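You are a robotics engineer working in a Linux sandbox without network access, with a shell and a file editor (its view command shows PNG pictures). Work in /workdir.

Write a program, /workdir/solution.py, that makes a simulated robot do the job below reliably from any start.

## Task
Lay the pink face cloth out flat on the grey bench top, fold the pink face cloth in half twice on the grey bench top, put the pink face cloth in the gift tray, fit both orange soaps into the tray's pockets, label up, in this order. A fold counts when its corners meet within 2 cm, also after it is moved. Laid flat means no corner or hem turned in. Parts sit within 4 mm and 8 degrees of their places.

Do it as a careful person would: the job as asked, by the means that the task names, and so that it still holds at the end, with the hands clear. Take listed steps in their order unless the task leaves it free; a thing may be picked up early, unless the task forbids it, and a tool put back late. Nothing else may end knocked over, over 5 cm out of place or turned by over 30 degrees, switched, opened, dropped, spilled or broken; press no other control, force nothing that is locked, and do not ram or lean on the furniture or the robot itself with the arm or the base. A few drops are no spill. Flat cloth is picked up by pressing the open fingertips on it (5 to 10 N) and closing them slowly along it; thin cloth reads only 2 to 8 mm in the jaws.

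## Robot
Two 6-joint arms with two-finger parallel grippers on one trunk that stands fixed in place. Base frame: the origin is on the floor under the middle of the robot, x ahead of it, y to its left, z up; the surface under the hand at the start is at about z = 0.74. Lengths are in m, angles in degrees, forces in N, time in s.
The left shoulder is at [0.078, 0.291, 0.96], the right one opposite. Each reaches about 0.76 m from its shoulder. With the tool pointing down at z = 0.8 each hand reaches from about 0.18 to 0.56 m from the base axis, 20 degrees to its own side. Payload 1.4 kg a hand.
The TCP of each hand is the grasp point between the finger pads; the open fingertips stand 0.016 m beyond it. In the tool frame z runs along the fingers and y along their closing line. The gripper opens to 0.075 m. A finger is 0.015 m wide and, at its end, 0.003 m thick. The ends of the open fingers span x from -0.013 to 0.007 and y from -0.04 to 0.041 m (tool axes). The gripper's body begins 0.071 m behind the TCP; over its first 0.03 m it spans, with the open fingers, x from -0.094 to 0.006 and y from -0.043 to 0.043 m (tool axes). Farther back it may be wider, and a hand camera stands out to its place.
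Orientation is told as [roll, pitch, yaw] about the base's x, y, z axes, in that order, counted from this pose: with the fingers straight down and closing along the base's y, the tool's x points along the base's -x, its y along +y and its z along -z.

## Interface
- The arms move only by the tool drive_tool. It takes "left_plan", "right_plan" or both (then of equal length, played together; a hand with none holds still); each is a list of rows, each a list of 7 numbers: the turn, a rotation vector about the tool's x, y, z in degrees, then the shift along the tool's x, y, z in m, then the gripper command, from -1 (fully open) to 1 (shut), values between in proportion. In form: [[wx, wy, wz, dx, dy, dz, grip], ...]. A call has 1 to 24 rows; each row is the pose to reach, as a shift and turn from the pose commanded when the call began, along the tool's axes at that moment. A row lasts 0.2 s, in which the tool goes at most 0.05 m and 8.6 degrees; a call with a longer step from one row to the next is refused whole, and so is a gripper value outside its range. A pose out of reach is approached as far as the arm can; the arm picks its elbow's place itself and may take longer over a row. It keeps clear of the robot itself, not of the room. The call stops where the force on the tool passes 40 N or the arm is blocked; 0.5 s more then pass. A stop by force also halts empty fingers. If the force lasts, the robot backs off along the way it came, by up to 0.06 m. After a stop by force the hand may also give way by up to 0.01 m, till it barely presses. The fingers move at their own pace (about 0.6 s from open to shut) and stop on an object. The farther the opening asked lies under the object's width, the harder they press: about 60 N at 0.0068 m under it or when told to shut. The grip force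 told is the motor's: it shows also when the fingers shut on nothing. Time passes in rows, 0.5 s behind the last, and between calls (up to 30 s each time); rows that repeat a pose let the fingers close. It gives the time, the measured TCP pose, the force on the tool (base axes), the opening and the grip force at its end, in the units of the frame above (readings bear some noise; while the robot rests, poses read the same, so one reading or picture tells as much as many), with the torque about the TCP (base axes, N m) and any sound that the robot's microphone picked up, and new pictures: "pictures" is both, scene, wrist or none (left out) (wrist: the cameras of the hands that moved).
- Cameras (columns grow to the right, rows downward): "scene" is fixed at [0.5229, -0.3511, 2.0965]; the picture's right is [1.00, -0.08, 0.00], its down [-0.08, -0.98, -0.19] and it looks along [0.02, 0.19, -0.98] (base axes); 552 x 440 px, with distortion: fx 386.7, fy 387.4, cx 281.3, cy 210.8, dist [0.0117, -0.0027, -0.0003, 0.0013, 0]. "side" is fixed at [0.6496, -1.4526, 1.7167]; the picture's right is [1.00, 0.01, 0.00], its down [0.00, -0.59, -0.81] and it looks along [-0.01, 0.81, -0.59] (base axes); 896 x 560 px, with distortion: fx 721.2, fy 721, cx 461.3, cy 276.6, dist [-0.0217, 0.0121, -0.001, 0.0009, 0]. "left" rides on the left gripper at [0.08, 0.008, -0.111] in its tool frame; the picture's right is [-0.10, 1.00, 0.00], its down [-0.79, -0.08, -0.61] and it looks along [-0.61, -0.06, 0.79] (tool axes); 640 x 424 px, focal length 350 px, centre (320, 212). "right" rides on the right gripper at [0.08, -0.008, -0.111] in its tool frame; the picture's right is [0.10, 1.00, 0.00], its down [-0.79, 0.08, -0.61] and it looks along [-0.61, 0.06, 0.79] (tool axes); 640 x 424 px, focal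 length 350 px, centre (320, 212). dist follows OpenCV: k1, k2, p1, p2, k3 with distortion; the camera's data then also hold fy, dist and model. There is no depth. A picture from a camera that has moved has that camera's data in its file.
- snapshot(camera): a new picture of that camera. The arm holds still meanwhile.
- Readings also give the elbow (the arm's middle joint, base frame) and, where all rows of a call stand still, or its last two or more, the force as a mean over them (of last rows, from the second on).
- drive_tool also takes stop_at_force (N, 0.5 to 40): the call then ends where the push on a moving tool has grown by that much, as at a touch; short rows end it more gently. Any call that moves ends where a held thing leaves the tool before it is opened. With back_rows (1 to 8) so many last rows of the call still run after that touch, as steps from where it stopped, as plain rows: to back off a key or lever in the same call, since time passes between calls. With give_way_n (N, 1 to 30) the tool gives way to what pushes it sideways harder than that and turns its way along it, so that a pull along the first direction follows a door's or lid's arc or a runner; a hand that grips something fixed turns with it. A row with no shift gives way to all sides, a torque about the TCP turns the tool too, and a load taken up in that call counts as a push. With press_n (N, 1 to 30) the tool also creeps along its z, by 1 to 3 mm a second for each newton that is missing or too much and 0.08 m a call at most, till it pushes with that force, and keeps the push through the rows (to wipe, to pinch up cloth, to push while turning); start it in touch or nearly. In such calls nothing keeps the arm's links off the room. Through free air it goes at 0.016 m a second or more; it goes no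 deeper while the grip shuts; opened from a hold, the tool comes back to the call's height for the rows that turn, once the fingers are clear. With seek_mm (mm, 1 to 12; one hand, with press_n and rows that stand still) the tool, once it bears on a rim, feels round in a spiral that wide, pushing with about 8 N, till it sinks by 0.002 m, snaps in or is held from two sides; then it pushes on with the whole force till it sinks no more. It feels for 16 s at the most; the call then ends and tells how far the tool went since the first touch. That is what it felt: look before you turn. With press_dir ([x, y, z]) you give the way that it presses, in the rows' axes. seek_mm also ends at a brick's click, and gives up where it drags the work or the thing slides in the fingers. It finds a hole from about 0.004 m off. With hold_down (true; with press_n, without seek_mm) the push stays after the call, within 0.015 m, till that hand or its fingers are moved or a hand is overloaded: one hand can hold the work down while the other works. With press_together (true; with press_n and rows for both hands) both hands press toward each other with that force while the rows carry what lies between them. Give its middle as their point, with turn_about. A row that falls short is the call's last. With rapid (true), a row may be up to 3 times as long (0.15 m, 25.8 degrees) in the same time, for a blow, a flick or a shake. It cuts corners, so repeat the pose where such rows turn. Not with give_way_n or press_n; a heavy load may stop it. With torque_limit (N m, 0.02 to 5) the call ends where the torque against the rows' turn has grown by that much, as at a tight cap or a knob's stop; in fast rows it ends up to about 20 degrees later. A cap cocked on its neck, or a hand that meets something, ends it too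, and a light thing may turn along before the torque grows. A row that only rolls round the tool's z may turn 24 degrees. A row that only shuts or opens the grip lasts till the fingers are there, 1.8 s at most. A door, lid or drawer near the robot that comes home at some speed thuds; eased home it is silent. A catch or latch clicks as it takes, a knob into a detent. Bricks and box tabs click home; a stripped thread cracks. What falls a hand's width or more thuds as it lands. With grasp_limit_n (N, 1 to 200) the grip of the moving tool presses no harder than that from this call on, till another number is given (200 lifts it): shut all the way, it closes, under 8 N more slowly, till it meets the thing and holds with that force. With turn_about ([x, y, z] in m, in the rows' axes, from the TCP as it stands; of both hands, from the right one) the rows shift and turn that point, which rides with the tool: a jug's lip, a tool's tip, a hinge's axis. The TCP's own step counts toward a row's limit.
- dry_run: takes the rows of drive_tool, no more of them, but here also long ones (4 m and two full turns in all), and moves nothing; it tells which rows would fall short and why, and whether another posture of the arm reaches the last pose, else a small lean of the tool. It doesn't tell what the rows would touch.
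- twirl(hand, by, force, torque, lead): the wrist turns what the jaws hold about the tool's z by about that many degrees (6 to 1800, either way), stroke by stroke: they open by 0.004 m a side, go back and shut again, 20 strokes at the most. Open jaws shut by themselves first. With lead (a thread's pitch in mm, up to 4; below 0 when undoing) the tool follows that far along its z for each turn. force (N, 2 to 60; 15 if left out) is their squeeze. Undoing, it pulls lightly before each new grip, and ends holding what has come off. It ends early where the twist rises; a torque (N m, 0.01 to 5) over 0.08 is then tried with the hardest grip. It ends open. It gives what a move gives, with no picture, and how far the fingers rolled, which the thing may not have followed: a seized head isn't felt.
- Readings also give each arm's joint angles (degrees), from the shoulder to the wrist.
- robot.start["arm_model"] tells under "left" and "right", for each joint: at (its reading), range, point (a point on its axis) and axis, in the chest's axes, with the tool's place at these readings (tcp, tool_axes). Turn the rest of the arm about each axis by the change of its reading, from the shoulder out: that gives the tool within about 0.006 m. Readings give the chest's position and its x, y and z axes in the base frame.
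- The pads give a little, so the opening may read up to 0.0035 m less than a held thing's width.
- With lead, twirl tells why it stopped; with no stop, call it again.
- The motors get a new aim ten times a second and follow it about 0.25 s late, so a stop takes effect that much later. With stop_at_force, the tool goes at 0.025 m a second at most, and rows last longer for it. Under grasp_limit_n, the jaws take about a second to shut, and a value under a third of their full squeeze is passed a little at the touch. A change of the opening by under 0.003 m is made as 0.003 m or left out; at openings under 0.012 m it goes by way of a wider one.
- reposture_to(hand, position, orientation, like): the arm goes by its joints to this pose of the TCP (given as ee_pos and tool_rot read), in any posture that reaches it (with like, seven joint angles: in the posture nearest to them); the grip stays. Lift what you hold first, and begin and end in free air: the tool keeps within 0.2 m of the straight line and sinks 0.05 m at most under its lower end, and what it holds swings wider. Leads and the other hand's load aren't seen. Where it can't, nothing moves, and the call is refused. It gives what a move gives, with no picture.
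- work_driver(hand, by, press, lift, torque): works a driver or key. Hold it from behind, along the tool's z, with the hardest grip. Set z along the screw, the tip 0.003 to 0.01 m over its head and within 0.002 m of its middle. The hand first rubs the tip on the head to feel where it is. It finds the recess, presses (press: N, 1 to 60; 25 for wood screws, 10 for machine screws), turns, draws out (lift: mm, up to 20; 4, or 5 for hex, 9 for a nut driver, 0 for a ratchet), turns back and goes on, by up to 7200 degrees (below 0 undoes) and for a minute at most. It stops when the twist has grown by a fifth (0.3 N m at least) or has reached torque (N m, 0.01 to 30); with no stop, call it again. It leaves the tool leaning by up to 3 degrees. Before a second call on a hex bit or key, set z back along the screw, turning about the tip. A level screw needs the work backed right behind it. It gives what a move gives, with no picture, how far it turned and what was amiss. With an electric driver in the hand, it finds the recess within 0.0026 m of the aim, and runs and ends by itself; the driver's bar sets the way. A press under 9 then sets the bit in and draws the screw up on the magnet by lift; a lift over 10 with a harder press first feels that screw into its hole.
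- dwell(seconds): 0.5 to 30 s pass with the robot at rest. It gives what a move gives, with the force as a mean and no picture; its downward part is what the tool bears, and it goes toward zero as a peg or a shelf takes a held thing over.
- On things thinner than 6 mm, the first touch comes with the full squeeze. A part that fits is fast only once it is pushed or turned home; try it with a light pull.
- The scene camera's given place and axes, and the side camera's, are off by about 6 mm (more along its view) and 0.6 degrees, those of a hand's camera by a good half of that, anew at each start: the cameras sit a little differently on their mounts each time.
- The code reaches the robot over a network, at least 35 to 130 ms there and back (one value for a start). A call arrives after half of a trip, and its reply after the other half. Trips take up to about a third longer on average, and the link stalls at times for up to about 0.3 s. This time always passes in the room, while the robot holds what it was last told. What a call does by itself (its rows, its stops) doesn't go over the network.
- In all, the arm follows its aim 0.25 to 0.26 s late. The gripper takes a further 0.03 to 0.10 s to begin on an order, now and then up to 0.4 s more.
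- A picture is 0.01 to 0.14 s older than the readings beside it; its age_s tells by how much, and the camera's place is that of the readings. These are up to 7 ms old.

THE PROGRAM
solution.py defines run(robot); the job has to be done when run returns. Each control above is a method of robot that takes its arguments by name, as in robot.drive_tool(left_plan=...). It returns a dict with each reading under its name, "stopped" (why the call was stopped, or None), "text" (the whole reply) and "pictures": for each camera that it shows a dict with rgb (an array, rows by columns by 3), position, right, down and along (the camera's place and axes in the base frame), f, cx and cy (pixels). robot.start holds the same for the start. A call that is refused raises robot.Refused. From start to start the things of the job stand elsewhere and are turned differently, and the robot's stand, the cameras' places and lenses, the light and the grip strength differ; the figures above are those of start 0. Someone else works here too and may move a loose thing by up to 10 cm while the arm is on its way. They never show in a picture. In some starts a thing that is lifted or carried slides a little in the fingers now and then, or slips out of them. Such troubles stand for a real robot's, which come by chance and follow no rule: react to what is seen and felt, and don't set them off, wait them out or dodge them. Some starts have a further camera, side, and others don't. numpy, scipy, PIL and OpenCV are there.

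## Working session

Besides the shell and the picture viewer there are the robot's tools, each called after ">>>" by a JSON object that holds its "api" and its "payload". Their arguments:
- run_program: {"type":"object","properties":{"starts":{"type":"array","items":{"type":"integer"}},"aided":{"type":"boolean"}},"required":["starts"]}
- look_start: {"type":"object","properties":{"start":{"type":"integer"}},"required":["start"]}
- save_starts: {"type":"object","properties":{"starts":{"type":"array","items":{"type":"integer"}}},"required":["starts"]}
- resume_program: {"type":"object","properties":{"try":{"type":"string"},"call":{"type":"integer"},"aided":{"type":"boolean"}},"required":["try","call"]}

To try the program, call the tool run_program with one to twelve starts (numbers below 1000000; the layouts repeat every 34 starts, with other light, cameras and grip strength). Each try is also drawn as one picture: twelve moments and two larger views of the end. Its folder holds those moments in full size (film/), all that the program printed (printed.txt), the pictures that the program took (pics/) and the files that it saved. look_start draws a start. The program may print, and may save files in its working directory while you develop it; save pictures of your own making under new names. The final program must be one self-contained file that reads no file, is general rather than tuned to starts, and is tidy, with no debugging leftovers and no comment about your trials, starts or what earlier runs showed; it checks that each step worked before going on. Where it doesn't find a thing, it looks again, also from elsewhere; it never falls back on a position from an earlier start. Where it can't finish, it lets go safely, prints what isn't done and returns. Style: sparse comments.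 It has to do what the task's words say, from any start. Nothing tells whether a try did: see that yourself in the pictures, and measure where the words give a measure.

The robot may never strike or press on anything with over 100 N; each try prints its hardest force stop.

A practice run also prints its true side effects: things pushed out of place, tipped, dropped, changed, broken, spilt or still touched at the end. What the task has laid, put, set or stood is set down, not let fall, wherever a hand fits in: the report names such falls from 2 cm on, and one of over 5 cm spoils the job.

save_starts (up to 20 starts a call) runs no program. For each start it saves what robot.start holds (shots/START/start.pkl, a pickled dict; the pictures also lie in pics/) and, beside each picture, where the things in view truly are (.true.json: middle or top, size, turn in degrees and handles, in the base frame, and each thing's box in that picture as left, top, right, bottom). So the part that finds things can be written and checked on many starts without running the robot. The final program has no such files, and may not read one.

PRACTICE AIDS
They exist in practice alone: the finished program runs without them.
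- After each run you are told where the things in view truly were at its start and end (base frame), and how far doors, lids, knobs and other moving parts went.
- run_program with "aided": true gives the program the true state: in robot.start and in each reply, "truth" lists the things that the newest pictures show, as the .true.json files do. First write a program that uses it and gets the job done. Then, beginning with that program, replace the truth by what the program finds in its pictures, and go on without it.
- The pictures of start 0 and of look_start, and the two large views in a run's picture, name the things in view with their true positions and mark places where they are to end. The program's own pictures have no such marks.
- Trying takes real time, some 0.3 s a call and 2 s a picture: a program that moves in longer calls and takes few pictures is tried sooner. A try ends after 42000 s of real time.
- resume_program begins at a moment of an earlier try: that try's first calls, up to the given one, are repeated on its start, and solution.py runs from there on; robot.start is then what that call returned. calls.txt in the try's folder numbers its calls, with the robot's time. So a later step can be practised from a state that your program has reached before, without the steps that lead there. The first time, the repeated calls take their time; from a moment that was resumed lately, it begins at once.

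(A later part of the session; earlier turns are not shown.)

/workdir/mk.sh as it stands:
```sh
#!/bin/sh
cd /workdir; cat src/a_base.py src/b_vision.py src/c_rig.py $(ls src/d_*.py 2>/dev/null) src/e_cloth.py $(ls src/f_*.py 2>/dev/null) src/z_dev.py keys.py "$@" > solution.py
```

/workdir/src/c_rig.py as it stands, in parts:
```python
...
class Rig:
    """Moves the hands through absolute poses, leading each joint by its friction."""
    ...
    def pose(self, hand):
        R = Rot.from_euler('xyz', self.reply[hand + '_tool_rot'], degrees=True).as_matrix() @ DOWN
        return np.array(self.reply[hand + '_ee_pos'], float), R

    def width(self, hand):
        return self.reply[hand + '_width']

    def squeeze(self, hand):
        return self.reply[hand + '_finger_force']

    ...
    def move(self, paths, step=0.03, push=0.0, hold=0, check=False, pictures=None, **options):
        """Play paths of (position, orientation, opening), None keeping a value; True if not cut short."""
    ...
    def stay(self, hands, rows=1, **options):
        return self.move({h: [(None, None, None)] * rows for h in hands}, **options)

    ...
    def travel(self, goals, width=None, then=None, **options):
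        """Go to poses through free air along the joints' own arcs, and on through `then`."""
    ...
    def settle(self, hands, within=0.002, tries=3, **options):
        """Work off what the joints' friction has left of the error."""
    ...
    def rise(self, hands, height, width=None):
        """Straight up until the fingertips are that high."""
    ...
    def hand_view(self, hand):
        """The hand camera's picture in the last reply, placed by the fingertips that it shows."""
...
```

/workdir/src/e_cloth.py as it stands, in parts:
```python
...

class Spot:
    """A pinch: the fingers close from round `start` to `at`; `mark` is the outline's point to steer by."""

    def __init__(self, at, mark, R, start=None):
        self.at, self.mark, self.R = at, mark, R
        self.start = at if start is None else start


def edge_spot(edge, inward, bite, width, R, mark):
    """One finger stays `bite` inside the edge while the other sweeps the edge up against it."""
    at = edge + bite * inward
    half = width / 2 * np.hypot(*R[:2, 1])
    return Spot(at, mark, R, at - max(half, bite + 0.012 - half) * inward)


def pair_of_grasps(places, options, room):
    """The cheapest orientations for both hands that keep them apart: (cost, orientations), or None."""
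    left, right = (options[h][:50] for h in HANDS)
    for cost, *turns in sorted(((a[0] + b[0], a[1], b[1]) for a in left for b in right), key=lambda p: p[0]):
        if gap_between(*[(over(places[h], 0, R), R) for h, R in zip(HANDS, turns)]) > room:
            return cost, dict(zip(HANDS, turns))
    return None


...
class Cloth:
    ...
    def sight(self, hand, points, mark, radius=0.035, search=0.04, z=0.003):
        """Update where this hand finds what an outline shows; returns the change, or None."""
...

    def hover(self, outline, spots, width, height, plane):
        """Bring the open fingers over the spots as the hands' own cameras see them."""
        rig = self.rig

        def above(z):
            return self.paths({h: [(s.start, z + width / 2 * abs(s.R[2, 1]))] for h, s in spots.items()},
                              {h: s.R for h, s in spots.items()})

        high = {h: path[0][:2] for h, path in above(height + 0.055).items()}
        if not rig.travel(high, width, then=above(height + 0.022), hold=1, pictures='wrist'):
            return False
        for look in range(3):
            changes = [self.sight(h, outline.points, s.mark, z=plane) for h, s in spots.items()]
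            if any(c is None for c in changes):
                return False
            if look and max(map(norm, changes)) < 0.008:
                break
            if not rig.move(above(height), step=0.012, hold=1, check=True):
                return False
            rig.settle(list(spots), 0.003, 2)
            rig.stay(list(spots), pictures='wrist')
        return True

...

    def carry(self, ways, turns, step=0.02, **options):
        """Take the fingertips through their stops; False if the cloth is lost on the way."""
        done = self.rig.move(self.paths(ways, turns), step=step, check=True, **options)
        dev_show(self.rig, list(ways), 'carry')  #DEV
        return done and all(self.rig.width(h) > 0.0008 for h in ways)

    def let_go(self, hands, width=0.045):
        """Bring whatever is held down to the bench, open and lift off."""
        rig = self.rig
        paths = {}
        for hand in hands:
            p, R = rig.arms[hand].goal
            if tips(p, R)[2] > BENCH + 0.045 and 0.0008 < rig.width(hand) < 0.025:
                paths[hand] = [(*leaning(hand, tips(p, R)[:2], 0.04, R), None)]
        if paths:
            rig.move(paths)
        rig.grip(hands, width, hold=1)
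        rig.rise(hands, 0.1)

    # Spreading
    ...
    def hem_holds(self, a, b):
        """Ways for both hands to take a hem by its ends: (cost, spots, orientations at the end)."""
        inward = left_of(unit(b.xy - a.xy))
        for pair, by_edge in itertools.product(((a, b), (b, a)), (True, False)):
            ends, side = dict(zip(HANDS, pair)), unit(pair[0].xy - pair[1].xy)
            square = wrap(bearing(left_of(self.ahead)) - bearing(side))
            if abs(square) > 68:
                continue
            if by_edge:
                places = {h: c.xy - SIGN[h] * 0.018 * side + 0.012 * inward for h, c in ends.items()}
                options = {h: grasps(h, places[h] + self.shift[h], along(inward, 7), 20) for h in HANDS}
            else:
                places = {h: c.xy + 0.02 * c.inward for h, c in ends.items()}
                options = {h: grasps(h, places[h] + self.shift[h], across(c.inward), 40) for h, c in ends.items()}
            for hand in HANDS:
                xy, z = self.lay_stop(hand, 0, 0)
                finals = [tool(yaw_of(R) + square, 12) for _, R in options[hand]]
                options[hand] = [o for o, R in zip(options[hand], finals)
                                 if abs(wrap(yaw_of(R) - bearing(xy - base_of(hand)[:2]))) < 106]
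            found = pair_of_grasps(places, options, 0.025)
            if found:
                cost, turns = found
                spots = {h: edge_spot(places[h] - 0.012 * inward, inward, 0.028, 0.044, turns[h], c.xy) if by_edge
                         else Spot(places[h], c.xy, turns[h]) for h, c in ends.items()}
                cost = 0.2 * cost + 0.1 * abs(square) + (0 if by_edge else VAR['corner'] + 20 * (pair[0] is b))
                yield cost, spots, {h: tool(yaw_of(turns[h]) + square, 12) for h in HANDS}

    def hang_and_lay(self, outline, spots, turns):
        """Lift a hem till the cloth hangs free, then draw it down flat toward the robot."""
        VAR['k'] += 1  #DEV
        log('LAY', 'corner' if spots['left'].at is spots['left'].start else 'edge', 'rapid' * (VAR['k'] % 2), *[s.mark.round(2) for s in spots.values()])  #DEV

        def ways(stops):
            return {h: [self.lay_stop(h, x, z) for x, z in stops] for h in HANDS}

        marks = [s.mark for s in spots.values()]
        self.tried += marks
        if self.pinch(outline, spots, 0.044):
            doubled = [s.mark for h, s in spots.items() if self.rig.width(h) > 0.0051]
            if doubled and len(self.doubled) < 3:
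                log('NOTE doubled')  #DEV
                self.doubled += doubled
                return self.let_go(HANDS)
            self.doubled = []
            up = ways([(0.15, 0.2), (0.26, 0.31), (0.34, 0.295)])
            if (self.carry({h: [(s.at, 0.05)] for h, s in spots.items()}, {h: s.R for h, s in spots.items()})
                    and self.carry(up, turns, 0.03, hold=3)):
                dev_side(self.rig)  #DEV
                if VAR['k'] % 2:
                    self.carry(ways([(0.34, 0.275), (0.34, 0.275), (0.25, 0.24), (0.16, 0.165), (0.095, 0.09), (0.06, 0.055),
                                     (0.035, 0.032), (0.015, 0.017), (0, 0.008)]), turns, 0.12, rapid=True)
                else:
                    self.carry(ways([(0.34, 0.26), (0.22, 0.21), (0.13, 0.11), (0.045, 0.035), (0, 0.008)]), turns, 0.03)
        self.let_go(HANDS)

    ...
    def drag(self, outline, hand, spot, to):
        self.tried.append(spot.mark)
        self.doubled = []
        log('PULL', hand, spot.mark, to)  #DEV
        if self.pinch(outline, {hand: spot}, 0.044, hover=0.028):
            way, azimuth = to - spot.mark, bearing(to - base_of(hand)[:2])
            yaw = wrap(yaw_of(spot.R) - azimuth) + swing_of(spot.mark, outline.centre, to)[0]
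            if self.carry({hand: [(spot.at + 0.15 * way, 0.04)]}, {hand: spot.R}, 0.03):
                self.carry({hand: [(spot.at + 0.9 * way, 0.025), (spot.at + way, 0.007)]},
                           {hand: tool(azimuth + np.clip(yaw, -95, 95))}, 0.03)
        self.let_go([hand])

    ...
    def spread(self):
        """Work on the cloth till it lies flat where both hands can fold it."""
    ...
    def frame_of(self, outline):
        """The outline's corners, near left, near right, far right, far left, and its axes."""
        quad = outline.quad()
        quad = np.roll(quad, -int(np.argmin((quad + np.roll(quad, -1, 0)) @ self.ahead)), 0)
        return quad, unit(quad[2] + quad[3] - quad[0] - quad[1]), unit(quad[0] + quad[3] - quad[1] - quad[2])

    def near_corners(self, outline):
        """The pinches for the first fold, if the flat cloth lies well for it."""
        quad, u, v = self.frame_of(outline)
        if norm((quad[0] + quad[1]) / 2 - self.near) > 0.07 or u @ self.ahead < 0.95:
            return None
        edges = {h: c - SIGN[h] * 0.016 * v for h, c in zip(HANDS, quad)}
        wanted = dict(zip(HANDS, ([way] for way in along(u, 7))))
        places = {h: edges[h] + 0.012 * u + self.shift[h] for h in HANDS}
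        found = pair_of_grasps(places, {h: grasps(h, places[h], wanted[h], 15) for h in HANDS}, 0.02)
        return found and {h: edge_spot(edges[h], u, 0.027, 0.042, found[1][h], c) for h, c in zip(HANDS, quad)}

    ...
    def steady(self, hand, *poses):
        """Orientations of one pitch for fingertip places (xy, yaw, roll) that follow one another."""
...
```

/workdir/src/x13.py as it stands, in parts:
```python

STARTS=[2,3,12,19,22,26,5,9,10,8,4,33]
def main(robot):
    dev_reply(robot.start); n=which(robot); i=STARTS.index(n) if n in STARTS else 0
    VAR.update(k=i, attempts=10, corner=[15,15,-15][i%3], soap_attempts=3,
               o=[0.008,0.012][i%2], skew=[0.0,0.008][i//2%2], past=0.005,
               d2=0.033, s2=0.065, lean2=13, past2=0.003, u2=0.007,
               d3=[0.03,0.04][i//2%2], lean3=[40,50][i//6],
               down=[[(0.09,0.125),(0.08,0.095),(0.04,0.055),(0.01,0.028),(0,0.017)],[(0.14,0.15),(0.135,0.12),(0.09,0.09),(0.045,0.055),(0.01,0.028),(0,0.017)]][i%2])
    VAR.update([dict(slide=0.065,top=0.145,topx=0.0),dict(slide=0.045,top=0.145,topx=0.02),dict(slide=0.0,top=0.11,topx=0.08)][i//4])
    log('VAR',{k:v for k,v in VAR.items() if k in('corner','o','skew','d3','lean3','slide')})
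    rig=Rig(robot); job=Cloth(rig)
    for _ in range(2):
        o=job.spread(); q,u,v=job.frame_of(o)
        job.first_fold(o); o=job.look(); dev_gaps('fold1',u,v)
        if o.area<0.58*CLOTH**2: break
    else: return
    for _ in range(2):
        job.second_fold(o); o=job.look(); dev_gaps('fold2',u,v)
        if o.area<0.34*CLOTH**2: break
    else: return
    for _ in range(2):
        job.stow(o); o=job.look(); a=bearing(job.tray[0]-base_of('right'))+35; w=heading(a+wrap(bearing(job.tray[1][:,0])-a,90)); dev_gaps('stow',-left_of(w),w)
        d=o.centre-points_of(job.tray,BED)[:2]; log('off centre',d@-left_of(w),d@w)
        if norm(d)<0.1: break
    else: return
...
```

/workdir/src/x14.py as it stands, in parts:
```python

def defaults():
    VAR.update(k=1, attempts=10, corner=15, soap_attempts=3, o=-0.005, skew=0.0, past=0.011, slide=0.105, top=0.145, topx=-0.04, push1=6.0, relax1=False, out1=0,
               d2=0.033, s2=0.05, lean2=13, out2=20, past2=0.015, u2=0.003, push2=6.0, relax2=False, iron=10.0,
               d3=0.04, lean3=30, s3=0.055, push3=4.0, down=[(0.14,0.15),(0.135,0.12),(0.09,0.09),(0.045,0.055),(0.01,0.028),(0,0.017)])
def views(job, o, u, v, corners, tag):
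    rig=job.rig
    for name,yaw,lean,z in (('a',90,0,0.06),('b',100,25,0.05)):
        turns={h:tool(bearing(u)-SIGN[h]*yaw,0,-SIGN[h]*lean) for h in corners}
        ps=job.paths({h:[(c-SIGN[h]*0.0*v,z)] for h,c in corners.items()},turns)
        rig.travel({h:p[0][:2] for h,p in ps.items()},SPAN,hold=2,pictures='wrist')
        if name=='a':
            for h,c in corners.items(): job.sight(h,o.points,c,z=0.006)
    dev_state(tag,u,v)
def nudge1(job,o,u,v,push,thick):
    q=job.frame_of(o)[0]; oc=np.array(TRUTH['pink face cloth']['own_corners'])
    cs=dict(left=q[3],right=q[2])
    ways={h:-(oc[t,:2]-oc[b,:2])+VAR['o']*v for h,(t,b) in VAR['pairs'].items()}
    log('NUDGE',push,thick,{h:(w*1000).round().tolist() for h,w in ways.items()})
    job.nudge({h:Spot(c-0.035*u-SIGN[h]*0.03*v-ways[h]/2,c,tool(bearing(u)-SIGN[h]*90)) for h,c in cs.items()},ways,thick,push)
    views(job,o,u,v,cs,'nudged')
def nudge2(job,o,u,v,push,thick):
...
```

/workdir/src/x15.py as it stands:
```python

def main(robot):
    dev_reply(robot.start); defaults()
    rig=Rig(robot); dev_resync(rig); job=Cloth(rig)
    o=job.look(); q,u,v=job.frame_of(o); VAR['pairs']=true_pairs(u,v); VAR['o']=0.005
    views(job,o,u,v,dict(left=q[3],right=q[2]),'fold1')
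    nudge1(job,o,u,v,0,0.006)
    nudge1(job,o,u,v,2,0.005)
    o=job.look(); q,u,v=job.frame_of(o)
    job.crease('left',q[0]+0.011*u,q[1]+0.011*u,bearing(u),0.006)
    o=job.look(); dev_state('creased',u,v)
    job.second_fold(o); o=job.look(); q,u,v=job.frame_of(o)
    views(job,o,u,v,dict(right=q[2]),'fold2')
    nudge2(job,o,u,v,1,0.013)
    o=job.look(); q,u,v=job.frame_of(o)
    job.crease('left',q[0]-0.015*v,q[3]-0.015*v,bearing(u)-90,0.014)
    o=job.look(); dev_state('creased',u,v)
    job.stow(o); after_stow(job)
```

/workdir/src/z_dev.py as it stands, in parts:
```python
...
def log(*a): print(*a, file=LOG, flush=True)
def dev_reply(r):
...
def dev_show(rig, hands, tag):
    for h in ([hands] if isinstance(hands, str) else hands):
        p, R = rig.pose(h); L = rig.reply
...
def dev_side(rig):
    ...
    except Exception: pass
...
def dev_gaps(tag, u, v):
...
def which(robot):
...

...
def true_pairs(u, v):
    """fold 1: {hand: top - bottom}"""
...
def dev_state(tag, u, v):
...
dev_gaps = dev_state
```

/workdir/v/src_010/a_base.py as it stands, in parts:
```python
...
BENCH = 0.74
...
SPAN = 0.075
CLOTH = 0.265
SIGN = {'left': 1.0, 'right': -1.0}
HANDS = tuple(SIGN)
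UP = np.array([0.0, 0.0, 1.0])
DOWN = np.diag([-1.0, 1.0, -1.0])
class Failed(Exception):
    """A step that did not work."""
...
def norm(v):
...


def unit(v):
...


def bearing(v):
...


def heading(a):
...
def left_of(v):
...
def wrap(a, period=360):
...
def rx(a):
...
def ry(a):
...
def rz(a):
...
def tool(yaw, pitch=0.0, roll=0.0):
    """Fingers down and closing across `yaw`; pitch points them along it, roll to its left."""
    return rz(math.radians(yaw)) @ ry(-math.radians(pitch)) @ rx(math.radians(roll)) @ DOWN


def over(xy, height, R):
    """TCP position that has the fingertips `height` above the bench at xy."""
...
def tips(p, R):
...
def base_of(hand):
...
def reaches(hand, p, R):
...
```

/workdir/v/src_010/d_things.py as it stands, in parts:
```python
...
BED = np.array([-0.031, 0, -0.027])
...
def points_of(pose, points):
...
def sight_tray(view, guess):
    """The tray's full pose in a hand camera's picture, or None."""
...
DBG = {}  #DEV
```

View /workdir/v/m0.png

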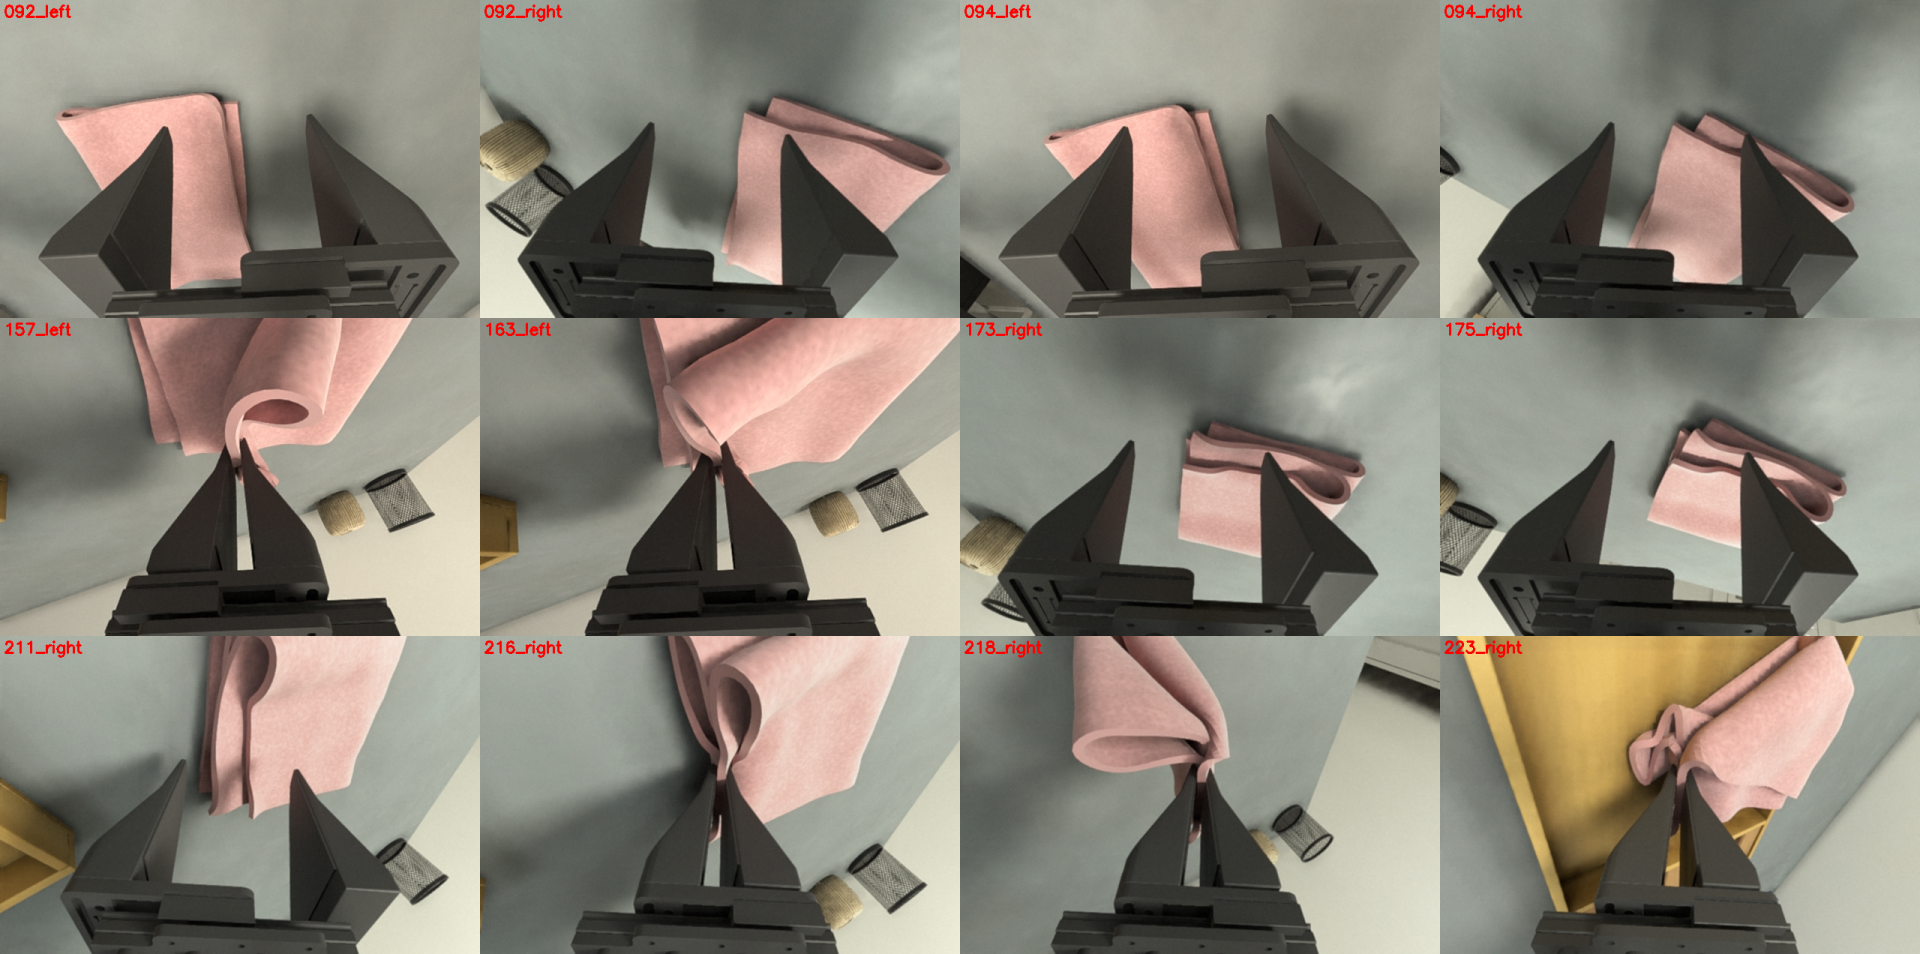

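```bash
cd /workdir; python3 - <<'E'
a=open('src/a_base.py').read()
a=a.replace("return rz(math.radians(yaw)) @ ry(-math.radians(pitch)) @ rx(math.radians(roll)) @ DOWN","return rz(math.radians(yaw)) @ rx(math.radians(roll)) @ ry(-math.radians(pitch)) @ DOWN")
open('src/a_base.py','w').write(a)
s=open('src/e_cloth.py').read()
i,j=s.index('class Spot'),s.index('def pair_of_grasps')
s=s[:i]+'''class Spot:
    """A pinch at `at`, steered by the outline's point `mark`.

    At an edge, one finger pins the cloth there while the other sweeps the edge `inward` against it.
    """

    def __init__(self, at, mark, R, inward=None):
        self.at, self.mark, self.R, self.inward = at, mark, R, inward

    def stop(self, width, height):
        """The fingertips' middle at an opening, with the lower one at a height."""
        back = 0 if self.inward is None else width / 2 * self.R[:2, 1] * np.sign(self.R[:2, 1] @ self.inward)
        return self.at - back, height + width / 2 * abs(self.R[2, 1]), width


'''+s[j:]
i,j=s.index('    def hover'),s.index('    def carry')
s=s[:i]+'''    def hover(self, outline, spots, width, layers):
        """Bring the open fingers over the spots as the hands' own cameras see them."""
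        rig, height = self.rig, 0.014 + 0.005 * layers

        def above(z):
            return self.paths({h: [s.stop(width, z)[:2]] for h, s in spots.items()},
                              {h: s.R for h, s in spots.items()})

        high = {h: path[0][:2] for h, path in above(height + 0.055).items()}
        if not rig.travel(high, max(width, 0.044), then=above(height + 0.022), hold=1, pictures='wrist'):
            return False
        for look in range(3):
            changes = [self.sight(h, outline.points, s.mark, z=0.003 * layers) for h, s in spots.items()]
            if any(c is None for c in changes):
                return False
            if look and max(map(norm, changes)) < 0.008:
                break
            if not rig.move(above(height), step=0.012, hold=1, check=True):
                return False
            rig.settle(list(spots), 0.003, 2)
            rig.stay(list(spots), pictures='wrist')
        return True

    def gauge(self, hand, outline, spot, layers):
        """Note the point of the cloth on which the inner finger has come down; returns how far it is off."""
        p, R = self.rig.pose(hand)
        pad = tips(p, R) + self.rig.width(hand) / 2 * R[:, 1] * np.sign(R[:2, 1] @ spot.inward)
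        level = pad[2] + min(0.007 * R[2, 0], -0.013 * R[2, 0]) - BENCH
        self.sight(hand, outline.points, spot.mark, 0.022, 0.02, level)
        off, spot.at = pad[:2] - self.shift[hand] - spot.at, pad[:2] - self.shift[hand]
        log(f'  gauge {hand[0]} in={off @ spot.inward * 1000:.1f} side={off @ left_of(spot.inward) * 1000:.1f} level={level * 1000:.1f}')  #DEV
        return off

    def pinch(self, outline, spots, width, layers=1, exact=False, push=6.0):
        """Pinch the cloth at the spots; False if it is not there or not caught."""
        rig = self.rig
        if not self.hover(outline, spots, width, layers):
            return False

        def close(hands, widths, lift=0.0, **options):
            ways = {h: [s.stop(w, lift + max(0.001, 0.0015 * layers - w / 2 * abs(s.R[2, 1]))) for w in widths]
                    for h, s in spots.items()}
            paths = self.paths(ways, {h: s.R for h, s in spots.items()})
            return rig.move({h: paths[h] for h in hands}, **options)

        for tries in range(3):
            if not close(spots, [width], step=0.008):
                return False
            if not exact:
                break
            shifts, wanted = dict(self.shift), {h: s.at for h, s in spots.items()}
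            close(spots, [width], push=push, hold=1, pictures='wrist')
            dev_show(rig, list(spots), 'touch')  #DEV
            offs = {h: self.gauge(h, outline, s, layers) for h, s in spots.items()}
            if tries == 2 or all(abs(offs[h] @ s.inward) < 0.006 and norm(offs[h]) < 0.01 for h, s in spots.items()):
                break
            log('NOTE again')  #DEV
            close(spots, [width], 0.004 + 0.006 * layers, step=0.012)
            for hand, spot in spots.items():
                spot.at, self.shift[hand] = wanted[hand], shifts[hand] - 0.8 * offs[hand]
            close(spots, [width], 0.004 + 0.006 * layers)
        if not close(spots, np.linspace(width, 0, math.ceil(width / 0.0048) + 1), push=push, hold=4):
            close(spots, [0], push=push, hold=2)
        dev_show(rig, list(spots), 'pinch')  #DEV
        for _ in range(2):
            slack = [h for h in spots if rig.squeeze(h) < 20 and rig.width(h) > 0.001]
            if slack:
                close(slack, [0.012 + 0.004 * layers, 0], push=push, hold=3)
                dev_show(rig, slack, 'regrip')  #DEV
        return all(rig.width(h) > 0.001 for h in spots)

'''+s[j:]
s=s.replace('''        rig.grip(hands, width, hold=1)
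        rig.rise(hands, 0.1)
''','''        poses = {h: rig.arms[h].goal for h in hands}
        rig.move({h: [(p + f * width / 2 * abs(R[2, 1]) * UP, R, f * width) for f in (0.3, 0.65, 1)]
                  for h, (p, R) in poses.items()}, hold=1)
        rig.rise(hands, 0.1)
''')
s=s.replace("""                spots = {h: edge_spot(places[h] - 0.012 * inward, inward, 0.028, 0.044, turns[h], c.xy) if by_edge
""","""                spots = {h: Spot(places[h] + 0.016 * inward, c.xy, turns[h], inward) if by_edge
""").replace("spots['left'].at is spots['left'].start","spots['left'].inward is None").replace("0.044, hover=0.028)","0.044, 3)")
s=s.replace("        VAR['k'] += 1  #DEV\n","")
i=s.index("    def near_corners")
s=s[:i]+'''    def steady(self, hand, *poses, least=-12):
        """Orientations of one pitch for the fingertips at places (xy, yaw, roll), or None."""
        for pitch in sorted(range(least, 45, 2), key=abs):
            turns = [tool(yaw, pitch, roll) for _, yaw, roll in poses]
            places = [xy + self.shift[hand] for xy, *_ in poses]
            if all(reaches(hand, over(xy + k * unit(xy - base_of(hand)[:2]), z, R), R)
                   for xy, R in zip(places, turns) for k, z in ((-0.006, -0.02), (0.012, 0), (0.012, 0.04))):
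                return turns
        return None

    def near_corners(self, outline):
        """The pinches for the first fold and the orientations at its end, if the flat cloth lies well for it."""
        quad, u, v = self.frame_of(outline)
        if norm((quad[0] + quad[1]) / 2 - self.near) > 0.07 or u @ self.ahead < 0.95:
            return None
        spots, turns = {}, {}
        for hand, corner in zip(HANDS, quad):
            s = SIGN[hand]
            at, yaw = corner - s * VAR['s1'] * v + VAR['d1'] * u, bearing(-s * v)
            found = self.steady(hand, (at - 0.01 * u, yaw, s * VAR['lean1']),
                                (at + (0.23 - VAR['slide']) * u, yaw, -s * VAR['out1']), least=4)
            if not found:
                return None
            spots[hand], turns[hand] = Spot(at, corner, found[0], u), found[1]
        return spots, turns

    def lay_on(self, points, marks, ends, turns, way, layers):
        """Bring held edges down at `ends`, going by where the corners under them are seen."""
        rig, height = self.rig, 0.002 + 0.009 * layers
        stops = {h: [(xy - 0.018 * way, height + 0.02)] for h, xy in ends.items()}
        search = 0.05
        for look in range(VAR['looks']):
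            for hand in ends:
                self.sight(hand, points, marks[hand], 0.022, search, 0.003 * layers)
            if look > 1:
                misses = {h: xy + self.shift[h] - tips(*rig.pose(h))[:2] for h, xy in ends.items()}
                log('  miss', {h[0]: (round(m @ way * 1000, 1), round(m @ left_of(way) * 1000, 1)) for h, m in misses.items()})  #DEV
                if max(map(norm, misses.values())) < 0.002 + 0.0005 * look or look == VAR['looks'] - 1:
                    break
                stops = {h: [(xy + 2 * misses[h], height + 0.018), (xy + 0.5 * misses[h], height + 0.006), (xy, height)] for h, xy in ends.items()}
            elif look:
                stops = {h: [(xy - 0.002 * way, height + 0.009), (xy, height)] for h, xy in ends.items()}
            if not self.carry(stops, turns, 0.012, hold=1):
                return False
            if look:
                rig.settle(list(ends), 0.002, 2)
            rig.stay(list(ends), pictures='wrist')
            search = 0.02
        dev_show(rig, list(ends), 'placed')  #DEV
        return True

    def first_fold(self, outline):
        """Lift the near hem till the rest has slid closer, then lay it on the far hem."""
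        log('FOLD1')  #DEV
        quad, u, v = self.frame_of(outline)
        spots, turns = self.near_corners(outline)
        if self.pinch(outline, spots, VAR['d1'] + 0.012, exact=True, push=VAR['push1']):
            slide, shifts = VAR['slide'], dict(self.shift)
            marks = {h: c - slide * u for h, c in zip(HANDS, quad[:1:-1])}
            grips = {h: s.at - s.mark for h, s in spots.items()}
            ends = {h: marks[h] + g + (VAR['past'] - 2 * g @ u) * u + VAR['o'] * v for h, g in grips.items()}
            if (self.carry({h: [(s.at + 0.003 * u, 0.03), (s.at + VAR['topx'] * u, VAR['top'])] for h, s in spots.items()},
                           {h: s.R for h, s in spots.items()}, pictures='wrist')
                    and self.carry({h: [(xy - 0.06 * u, 0.085), (xy - 0.04 * u, 0.055)] for h, xy in ends.items()},
                                   turns, hold=1, pictures='wrist')):
                self.lay_on(outline.points - slide * u, marks, ends, turns, u, 1)
            self.let_go(HANDS, 0.06)
            self.shift = shifts
        else:
            self.let_go(HANDS)

    def second_fold(self, outline):
        """Lay the strip's left end on its right one."""
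        log('FOLD2')  #DEV
        rig, hand = self.rig, 'left'
        quad, u, v = self.frame_of(outline)
        bite, inset = VAR['d2'], VAR['s2']
        left, right = unit(quad[0] - quad[3]), unit(quad[1] - quad[2])
        edge, end = quad[3] + inset * left, quad[2] + inset * right
        turns = self.steady(hand, (edge, bearing(u), -VAR['lean2']), (end + bite * v, bearing(u), VAR['out2']))
        if not turns:
            raise Failed('the folded cloth is out of reach')
        spot = Spot(edge - bite * v, quad[3] + 0.5 * inset * left, turns[0], -v)
        if self.pinch(outline, {hand: spot}, bite + 0.012, 2, True, push=VAR['push2']):
            grip = spot.at - edge
            end = end + grip - (VAR['past2'] + 2 * grip @ v) * v + VAR['u2'] * u

            def way(stops):
                return {hand: [(spot.at + f * (end - spot.at), z) for f, z in stops]}

            if (self.carry(way([(0.03, 0.022), (0.34, 0.08), (0.5, 0.087)]), {hand: turns[0]}, pictures='wrist')
                    and self.carry(way([(0.64, 0.08), (0.84, 0.055)]), {hand: turns[1]}, hold=1, pictures='wrist')):
                self.lay_on(outline.points, {hand: quad[2] + 0.3 * inset * right}, {hand: end}, {hand: turns[1]}, -v, 2)
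                dev_gaps('placed', u, v)  #DEV
        self.let_go([hand], SPAN)

    def stow(self, outline):
        """Take the packet by its open side and draw it down into the tray."""
        log('STOW')  #DEV
        rig, hand = self.rig, 'right'
        quad, u, v = self.frame_of(outline)
        bite, lean = VAR['d3'], VAR['lean3']
        at = quad[2] + VAR['s3'] * unit(quad[1] - quad[2]) + bite * v
        azimuth = bearing(self.tray[0] - base_of(hand)) + 35

        def landing(tray, at):
            trail, overhang = heading(azimuth + wrap(bearing(tray[1][:, 0]) - azimuth, 90)), quad.mean(0) - at
            return points_of(tray, BED)[:2] - (overhang @ v + 0.003) * trail + (overhang @ u) * left_of(trail), trail

        end, trail = landing(self.tray, at)
        poses = (at - 0.02 * v, bearing(u), lean), (end, bearing(trail) - 90, lean)
        turns = self.steady(hand, *poses) or self.steady(hand, poses[0])
        if not turns:
            raise Failed('the folded cloth is out of reach')
        spot = Spot(at, quad[2] - 0.03 * u, turns[0], v)

        def down(tray, stops):
            end, trail = landing(tray, spot.at)
            return ({hand: [(end + x * trail, *rest) for x, *rest in stops]},
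                    {hand: rz(math.radians(bearing(trail) - bearing(v))) @ spot.R})

        rig.travel({hand: self.paths(*down(self.tray, [(0.02, 0.1)]))[hand][0][:2]}, 0.06, hold=1, pictures='wrist')
        shift = np.r_[self.shift[hand], 0]
        seen = sight_tray(rig.hand_view(hand), (self.tray[0] + shift, self.tray[1]))
        log('  tray', None if seen is None else (seen[0] - self.tray[0] - shift) * 1000); DBG.clear()  #DEV
        if self.pinch(outline, {hand: spot}, bite + 0.013, 4, True, push=VAR['push3']):
            tray = self.tray if seen is None else (seen[0] - np.r_[self.shift[hand], 0], seen[1])
            rig.stay([hand], pictures='wrist')  #DEV
            dev_gaps('held', u, v)  #DEV
            if (self.carry({hand: [(spot.at + 0.01 * v, 0.05), (spot.at + 0.04 * v, 0.11), (spot.at + 0.02 * v, 0.155)]},
                           {hand: spot.R}, pictures='wrist')
                    and self.carry(*down(tray, [(0.08, 0.155)]), 0.025, hold=1, pictures='wrist')):
                dev_side(rig)  #DEV
                if self.carry(*down(tray, VAR['down']), 0.014, hold=1, pictures='wrist'):
                    dev_gaps('down', -left_of(trail), trail)  #DEV
                    self.carry(*down(tray, [(0, 0.022, 0.028), (-0.012, 0.026, 0.05), (-0.03, 0.03), (-0.04, 0.06), (-0.04, 0.09)]),
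                               0.012, pictures='wrist')
        self.let_go([hand], 0.05)
'''
open('src/e_cloth.py','w').write(s)
open('src/x14.py','w').write('''
def defaults():
    VAR.update(k=1, attempts=10, corner=15, soap_attempts=3, looks=5,
               o=-0.008, past=0.005, slide=0.105, top=0.145, topx=-0.04, push1=5.0, out1=0, lean1=5, d1=0.02, s1=0.016,
               d2=0.028, s2=0.045, lean2=9, out2=20, past2=0.015, u2=0.0, push2=5.0,
               d3=0.036, lean3=17, s3=0.055, push3=5.0, down=[(0.14,0.15),(0.135,0.12),(0.09,0.09),(0.045,0.055),(0.01,0.028),(0,0.017)])
def views(job, o, u, v, corners, tag, ws=((90,0,0,0.06),(90,-28,0,0.07))):
    rig=job.rig
    for k,(yaw,pitch,lean,z) in enumerate(ws):
        turns={h:tool(bearing(u)-SIGN[h]*yaw,pitch,-SIGN[h]*lean) for h in corners}
        ps=job.paths({h:[(c,z)] for h,c in corners.items()},turns)
        rig.travel({h:p[0][:2] for h,p in ps.items()},SPAN,hold=2,pictures='wrist')
    dev_state(tag,u,v)
def after_stow(job):
    o=job.look(); a=bearing(job.tray[0]-base_of('right'))+35; w=heading(a+wrap(bearing(job.tray[1][:,0])-a,90)); dev_state('stow',-left_of(w),w)
    d=o.centre-points_of(job.tray,BED)[:2]; log('off centre',(d@-left_of(w)).round(3),(d@w).round(3)); return o,norm(d)
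def run(robot):
    try: main(robot)
    except Exception: log('  | EXC',traceback.format_exc()[-600:])
''')
open('src/x15.py','w').write('''
STARTS=[2,3,12,19,22,26,5,9,10,8,4,33]
def main(robot):
    dev_reply(robot.start); n=which(robot); i=STARTS.index(n) if n in STARTS else 0; defaults()
    V=dict(out1=[0,25][i%2], d1=[0.02,0.02,0.026][i%3], lean1=[5,8,4][i%3], s2=[0.03,0.05][i//2%2], out2=[0,25][i//6], lean2=[9,12][i%2], d3=[0.036,0.045][i%2], lean3=[17,14][i%2], s3=[0.04,0.062][i//3%2])
    VAR.update(V); log('VAR',V)
    rig=Rig(robot); job=Cloth(rig)
    for _ in range(3):
        VAR['pairs']=None
        o=job.spread(); q,u,v=job.frame_of(o)
        job.first_fold(o); o=job.look()
        if o.area<0.58*CLOTH**2: break
    else: return
    q,u,v=job.frame_of(o); VAR['pairs']=true_pairs(u,v); dev_state('fold1',u,v)
    for _ in range(3):
        job.second_fold(o); o=job.look(); dev_state('fold2',u,v)
        if o.area<0.34*CLOTH**2: break
    else: return
    q,u,v=job.frame_of(o)
    views(job,o,u,v,dict(right=q[2]),'views',((90,30,0,0.04),(90,0,0,0.05),(110,-10,25,0.06)))
    for _ in range(3):
        job.stow(o); o,d=after_stow(job)
        if d<0.1: break
''')
E
./mk.sh src/x14.py src/x15.py; SEQ="[0,1,2,3,4]" python3 fake.py 4; cut -c1-150 log.txt | grep -v "carry\|LOOK" | tail -62
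```

```text
4 256.4000000000002
  touch   t=98 l p=[0.424 0.276 0.748] e=[-12.5   2.  -11.6] rot=[ -8. -11.   2.] F=[-0.  0. -1.] w=0.040001249999999995 ff=0
  sight left [-7.  2.] [21. -7.] 0.97
  gauge l in=-0.2 side=-6.0 level=-6.2
  pinch   t=102 l p=[0.412 0.259 0.748] e=[-11.8   2.7 -10.1] rot=[ -8. -12.   2.] F=[-0.  0. -1.] w=0.003 ff=50
  sight left [-15.   5.] [14. -5.] 0.97
  sight left [ 1. -1.] [-1.  0.] 0.97
  sight left [-4.  1.] [ 0. -1.] 0.98
  miss {'l': (np.float64(-1.5), np.float64(-4.0))}
  sight left [-1.  0.] [-4.  0.] 0.98
  miss {'l': (np.float64(-0.2), np.float64(-1.3))}
  placed  t=114 l p=[0.404 0.025 0.773] e=[ 0.3 -0.1 -0.7] rot=[ 26. -13.  -6.] F=[-0.  0. -1.] w=0.003 ff=50
ST placed B[-159, -7] C[-184, 128] D[-62, 124] max=225 z [3, 3, 6, 2] A [686, 121] top 53 t=114
ST fold2 B[-159, -7] C[-184, 128] D[-62, 124] max=225 z [3, 3, 6, 2] A [686, 121] top 53 t=121
ST views B[-159, -6] C[-183, 129] D[-61, 124] max=225 z [3, 3, 6, 2] A [687, 117] top 53 t=130
STOW
  tray None
  sight right [-14. -12.] [ 6. 10.] 0.98
  sight right [-2. -1.] [-8. -2.] 0.98
  touch   t=150 r p=[0.391 0.012 0.745] e=[ -6.7 -11.1 -18.5] rot=[14.  1.  1.] F=[ 0. -1. -1.] w=0.049001249999999996 ff=0
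  sight right [18.  5.] [-10.  -3.] 0.97
  gauge r in=-16.5 side=25.0 level=-4.9
NOTE again
  touch   t=155 r p=[0.411 0.025 0.743] e=[ -7.  -11.  -20.2] rot=[14.  1.  1.] F=[ 0. -1. -1.] w=0.049001249999999996 ff=0
  sight right [ 2. -8.] [10. 10.] 0.95
  gauge r in=-3.5 side=9.2 level=-6.6
  pinch   t=158 r p=[0.404 0.037 0.742] e=[ -6.5 -11.3 -19.8] rot=[14.  1.  1.] F=[ 0. -1. -1.] w=0.003 ff=50
ST held B[-159, -6] C[-183, 129] D[-61, 124] max=225 z [3, 3, 6, 2] A [687, 117] top 53 t=159
ST down B[-25, -157] C[-162, -156] D[-134, -37] max=225 z [3, 3, 6, 2] A [17, 696] top 53 t=170
ST stow B[-25, -157] C[-162, -156] D[-134, -37] max=225 z [3, 3, 6, 2] A [17, 696] top 53 t=178
off centre -0.301 0.019
STOW
  tray None
  sight right [-20.  -4.] [12.  2.] 0.99
  sight right [-2. -1.] [-8. -2.] 0.98
  touch   t=189 r p=[0.391 0.013 0.745] e=[ -6.8 -11.  -18.5] rot=[14.  1.  1.] F=[ 0. -1. -1.] w=0.049001249999999996 ff=0
  sight right [18.  5.] [-10.  -3.] 0.97
  gauge r in=-16.4 side=25.0 level=-4.9
NOTE again
  touch   t=194 r p=[0.411 0.026 0.743] e=[ -7.  -11.1 -20.2] rot=[14.  1.  1.] F=[ 0. -1. -1.] w=0.049001249999999996 ff=0
  sight right [ 2. -8.] [10. 10.] 0.95
  gauge r in=-3.5 side=9.2 level=-6.7
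  pinch   t=198 r p=[0.404 0.037 0.741] e=[ -6.5 -11.3 -19.8] rot=[14.  1.  1.] F=[ 0. -1. -1.] w=0.003 ff=50
ST held B[-159, -6] C[-183, 129] D[-61, 124] max=225 z [3, 3, 6, 2] A [687, 117] top 53 t=198
ST down B[-25, -157] C[-162, -156] D[-134, -37] max=225 z [3, 3, 6, 2] A [17, 696] top 53 t=210
ST stow B[-25, -157] C[-162, -156] D[-134, -37] max=225 z [3, 3, 6, 2] A [17, 696] top 53 t=217
off centre -0.301 0.019
STOW
  tray None
  sight right [-20.  -4.] [12.  2.] 0.99
  sight right [-2. -1.] [-8. -2.] 0.98
  touch   t=228 r p=[0.391 0.013 0.745] e=[ -6.8 -11.  -18.5] rot=[14.  1.  1.] F=[ 0. -1. -1.] w=0.049001249999999996 ff=0
  sight right [18.  5.] [-10.  -3.] 0.97
  gauge r in=-16.4 side=25.0 level=-4.9
NOTE again
  touch   t=233 r p=[0.411 0.026 0.743] e=[ -7.  -11.1 -20.2] rot=[14.  1.  1.] F=[ 0. -1. -1.] w=0.049001249999999996 ff=0
  sight right [ 2. -9.] [10. 11.] 0.96
  gauge r in=-2.5 side=9.2 level=-6.7
  pinch   t=237 r p=[0.404 0.037 0.741] e=[ -6.5 -11.3 -19.8] rot=[14.  1.  1.] F=[ 0. -1. -1.] w=0.003 ff=50
ST held B[-159, -6] C[-183, 129] D[-61, 124] max=225 z [3, 3, 6, 2] A [687, 117] top 53 t=238
ST down B[-25, -157] C[-162, -156] D[-134, -37] max=225 z [3, 3, 6, 2] A [17, 696] top 53 t=249
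ST stow B[-25, -157] C[-162, -156] D[-134, -37] max=225 z [3, 3, 6, 2] A [17, 696] top 53 t=256
off centre -0.301 0.019
```

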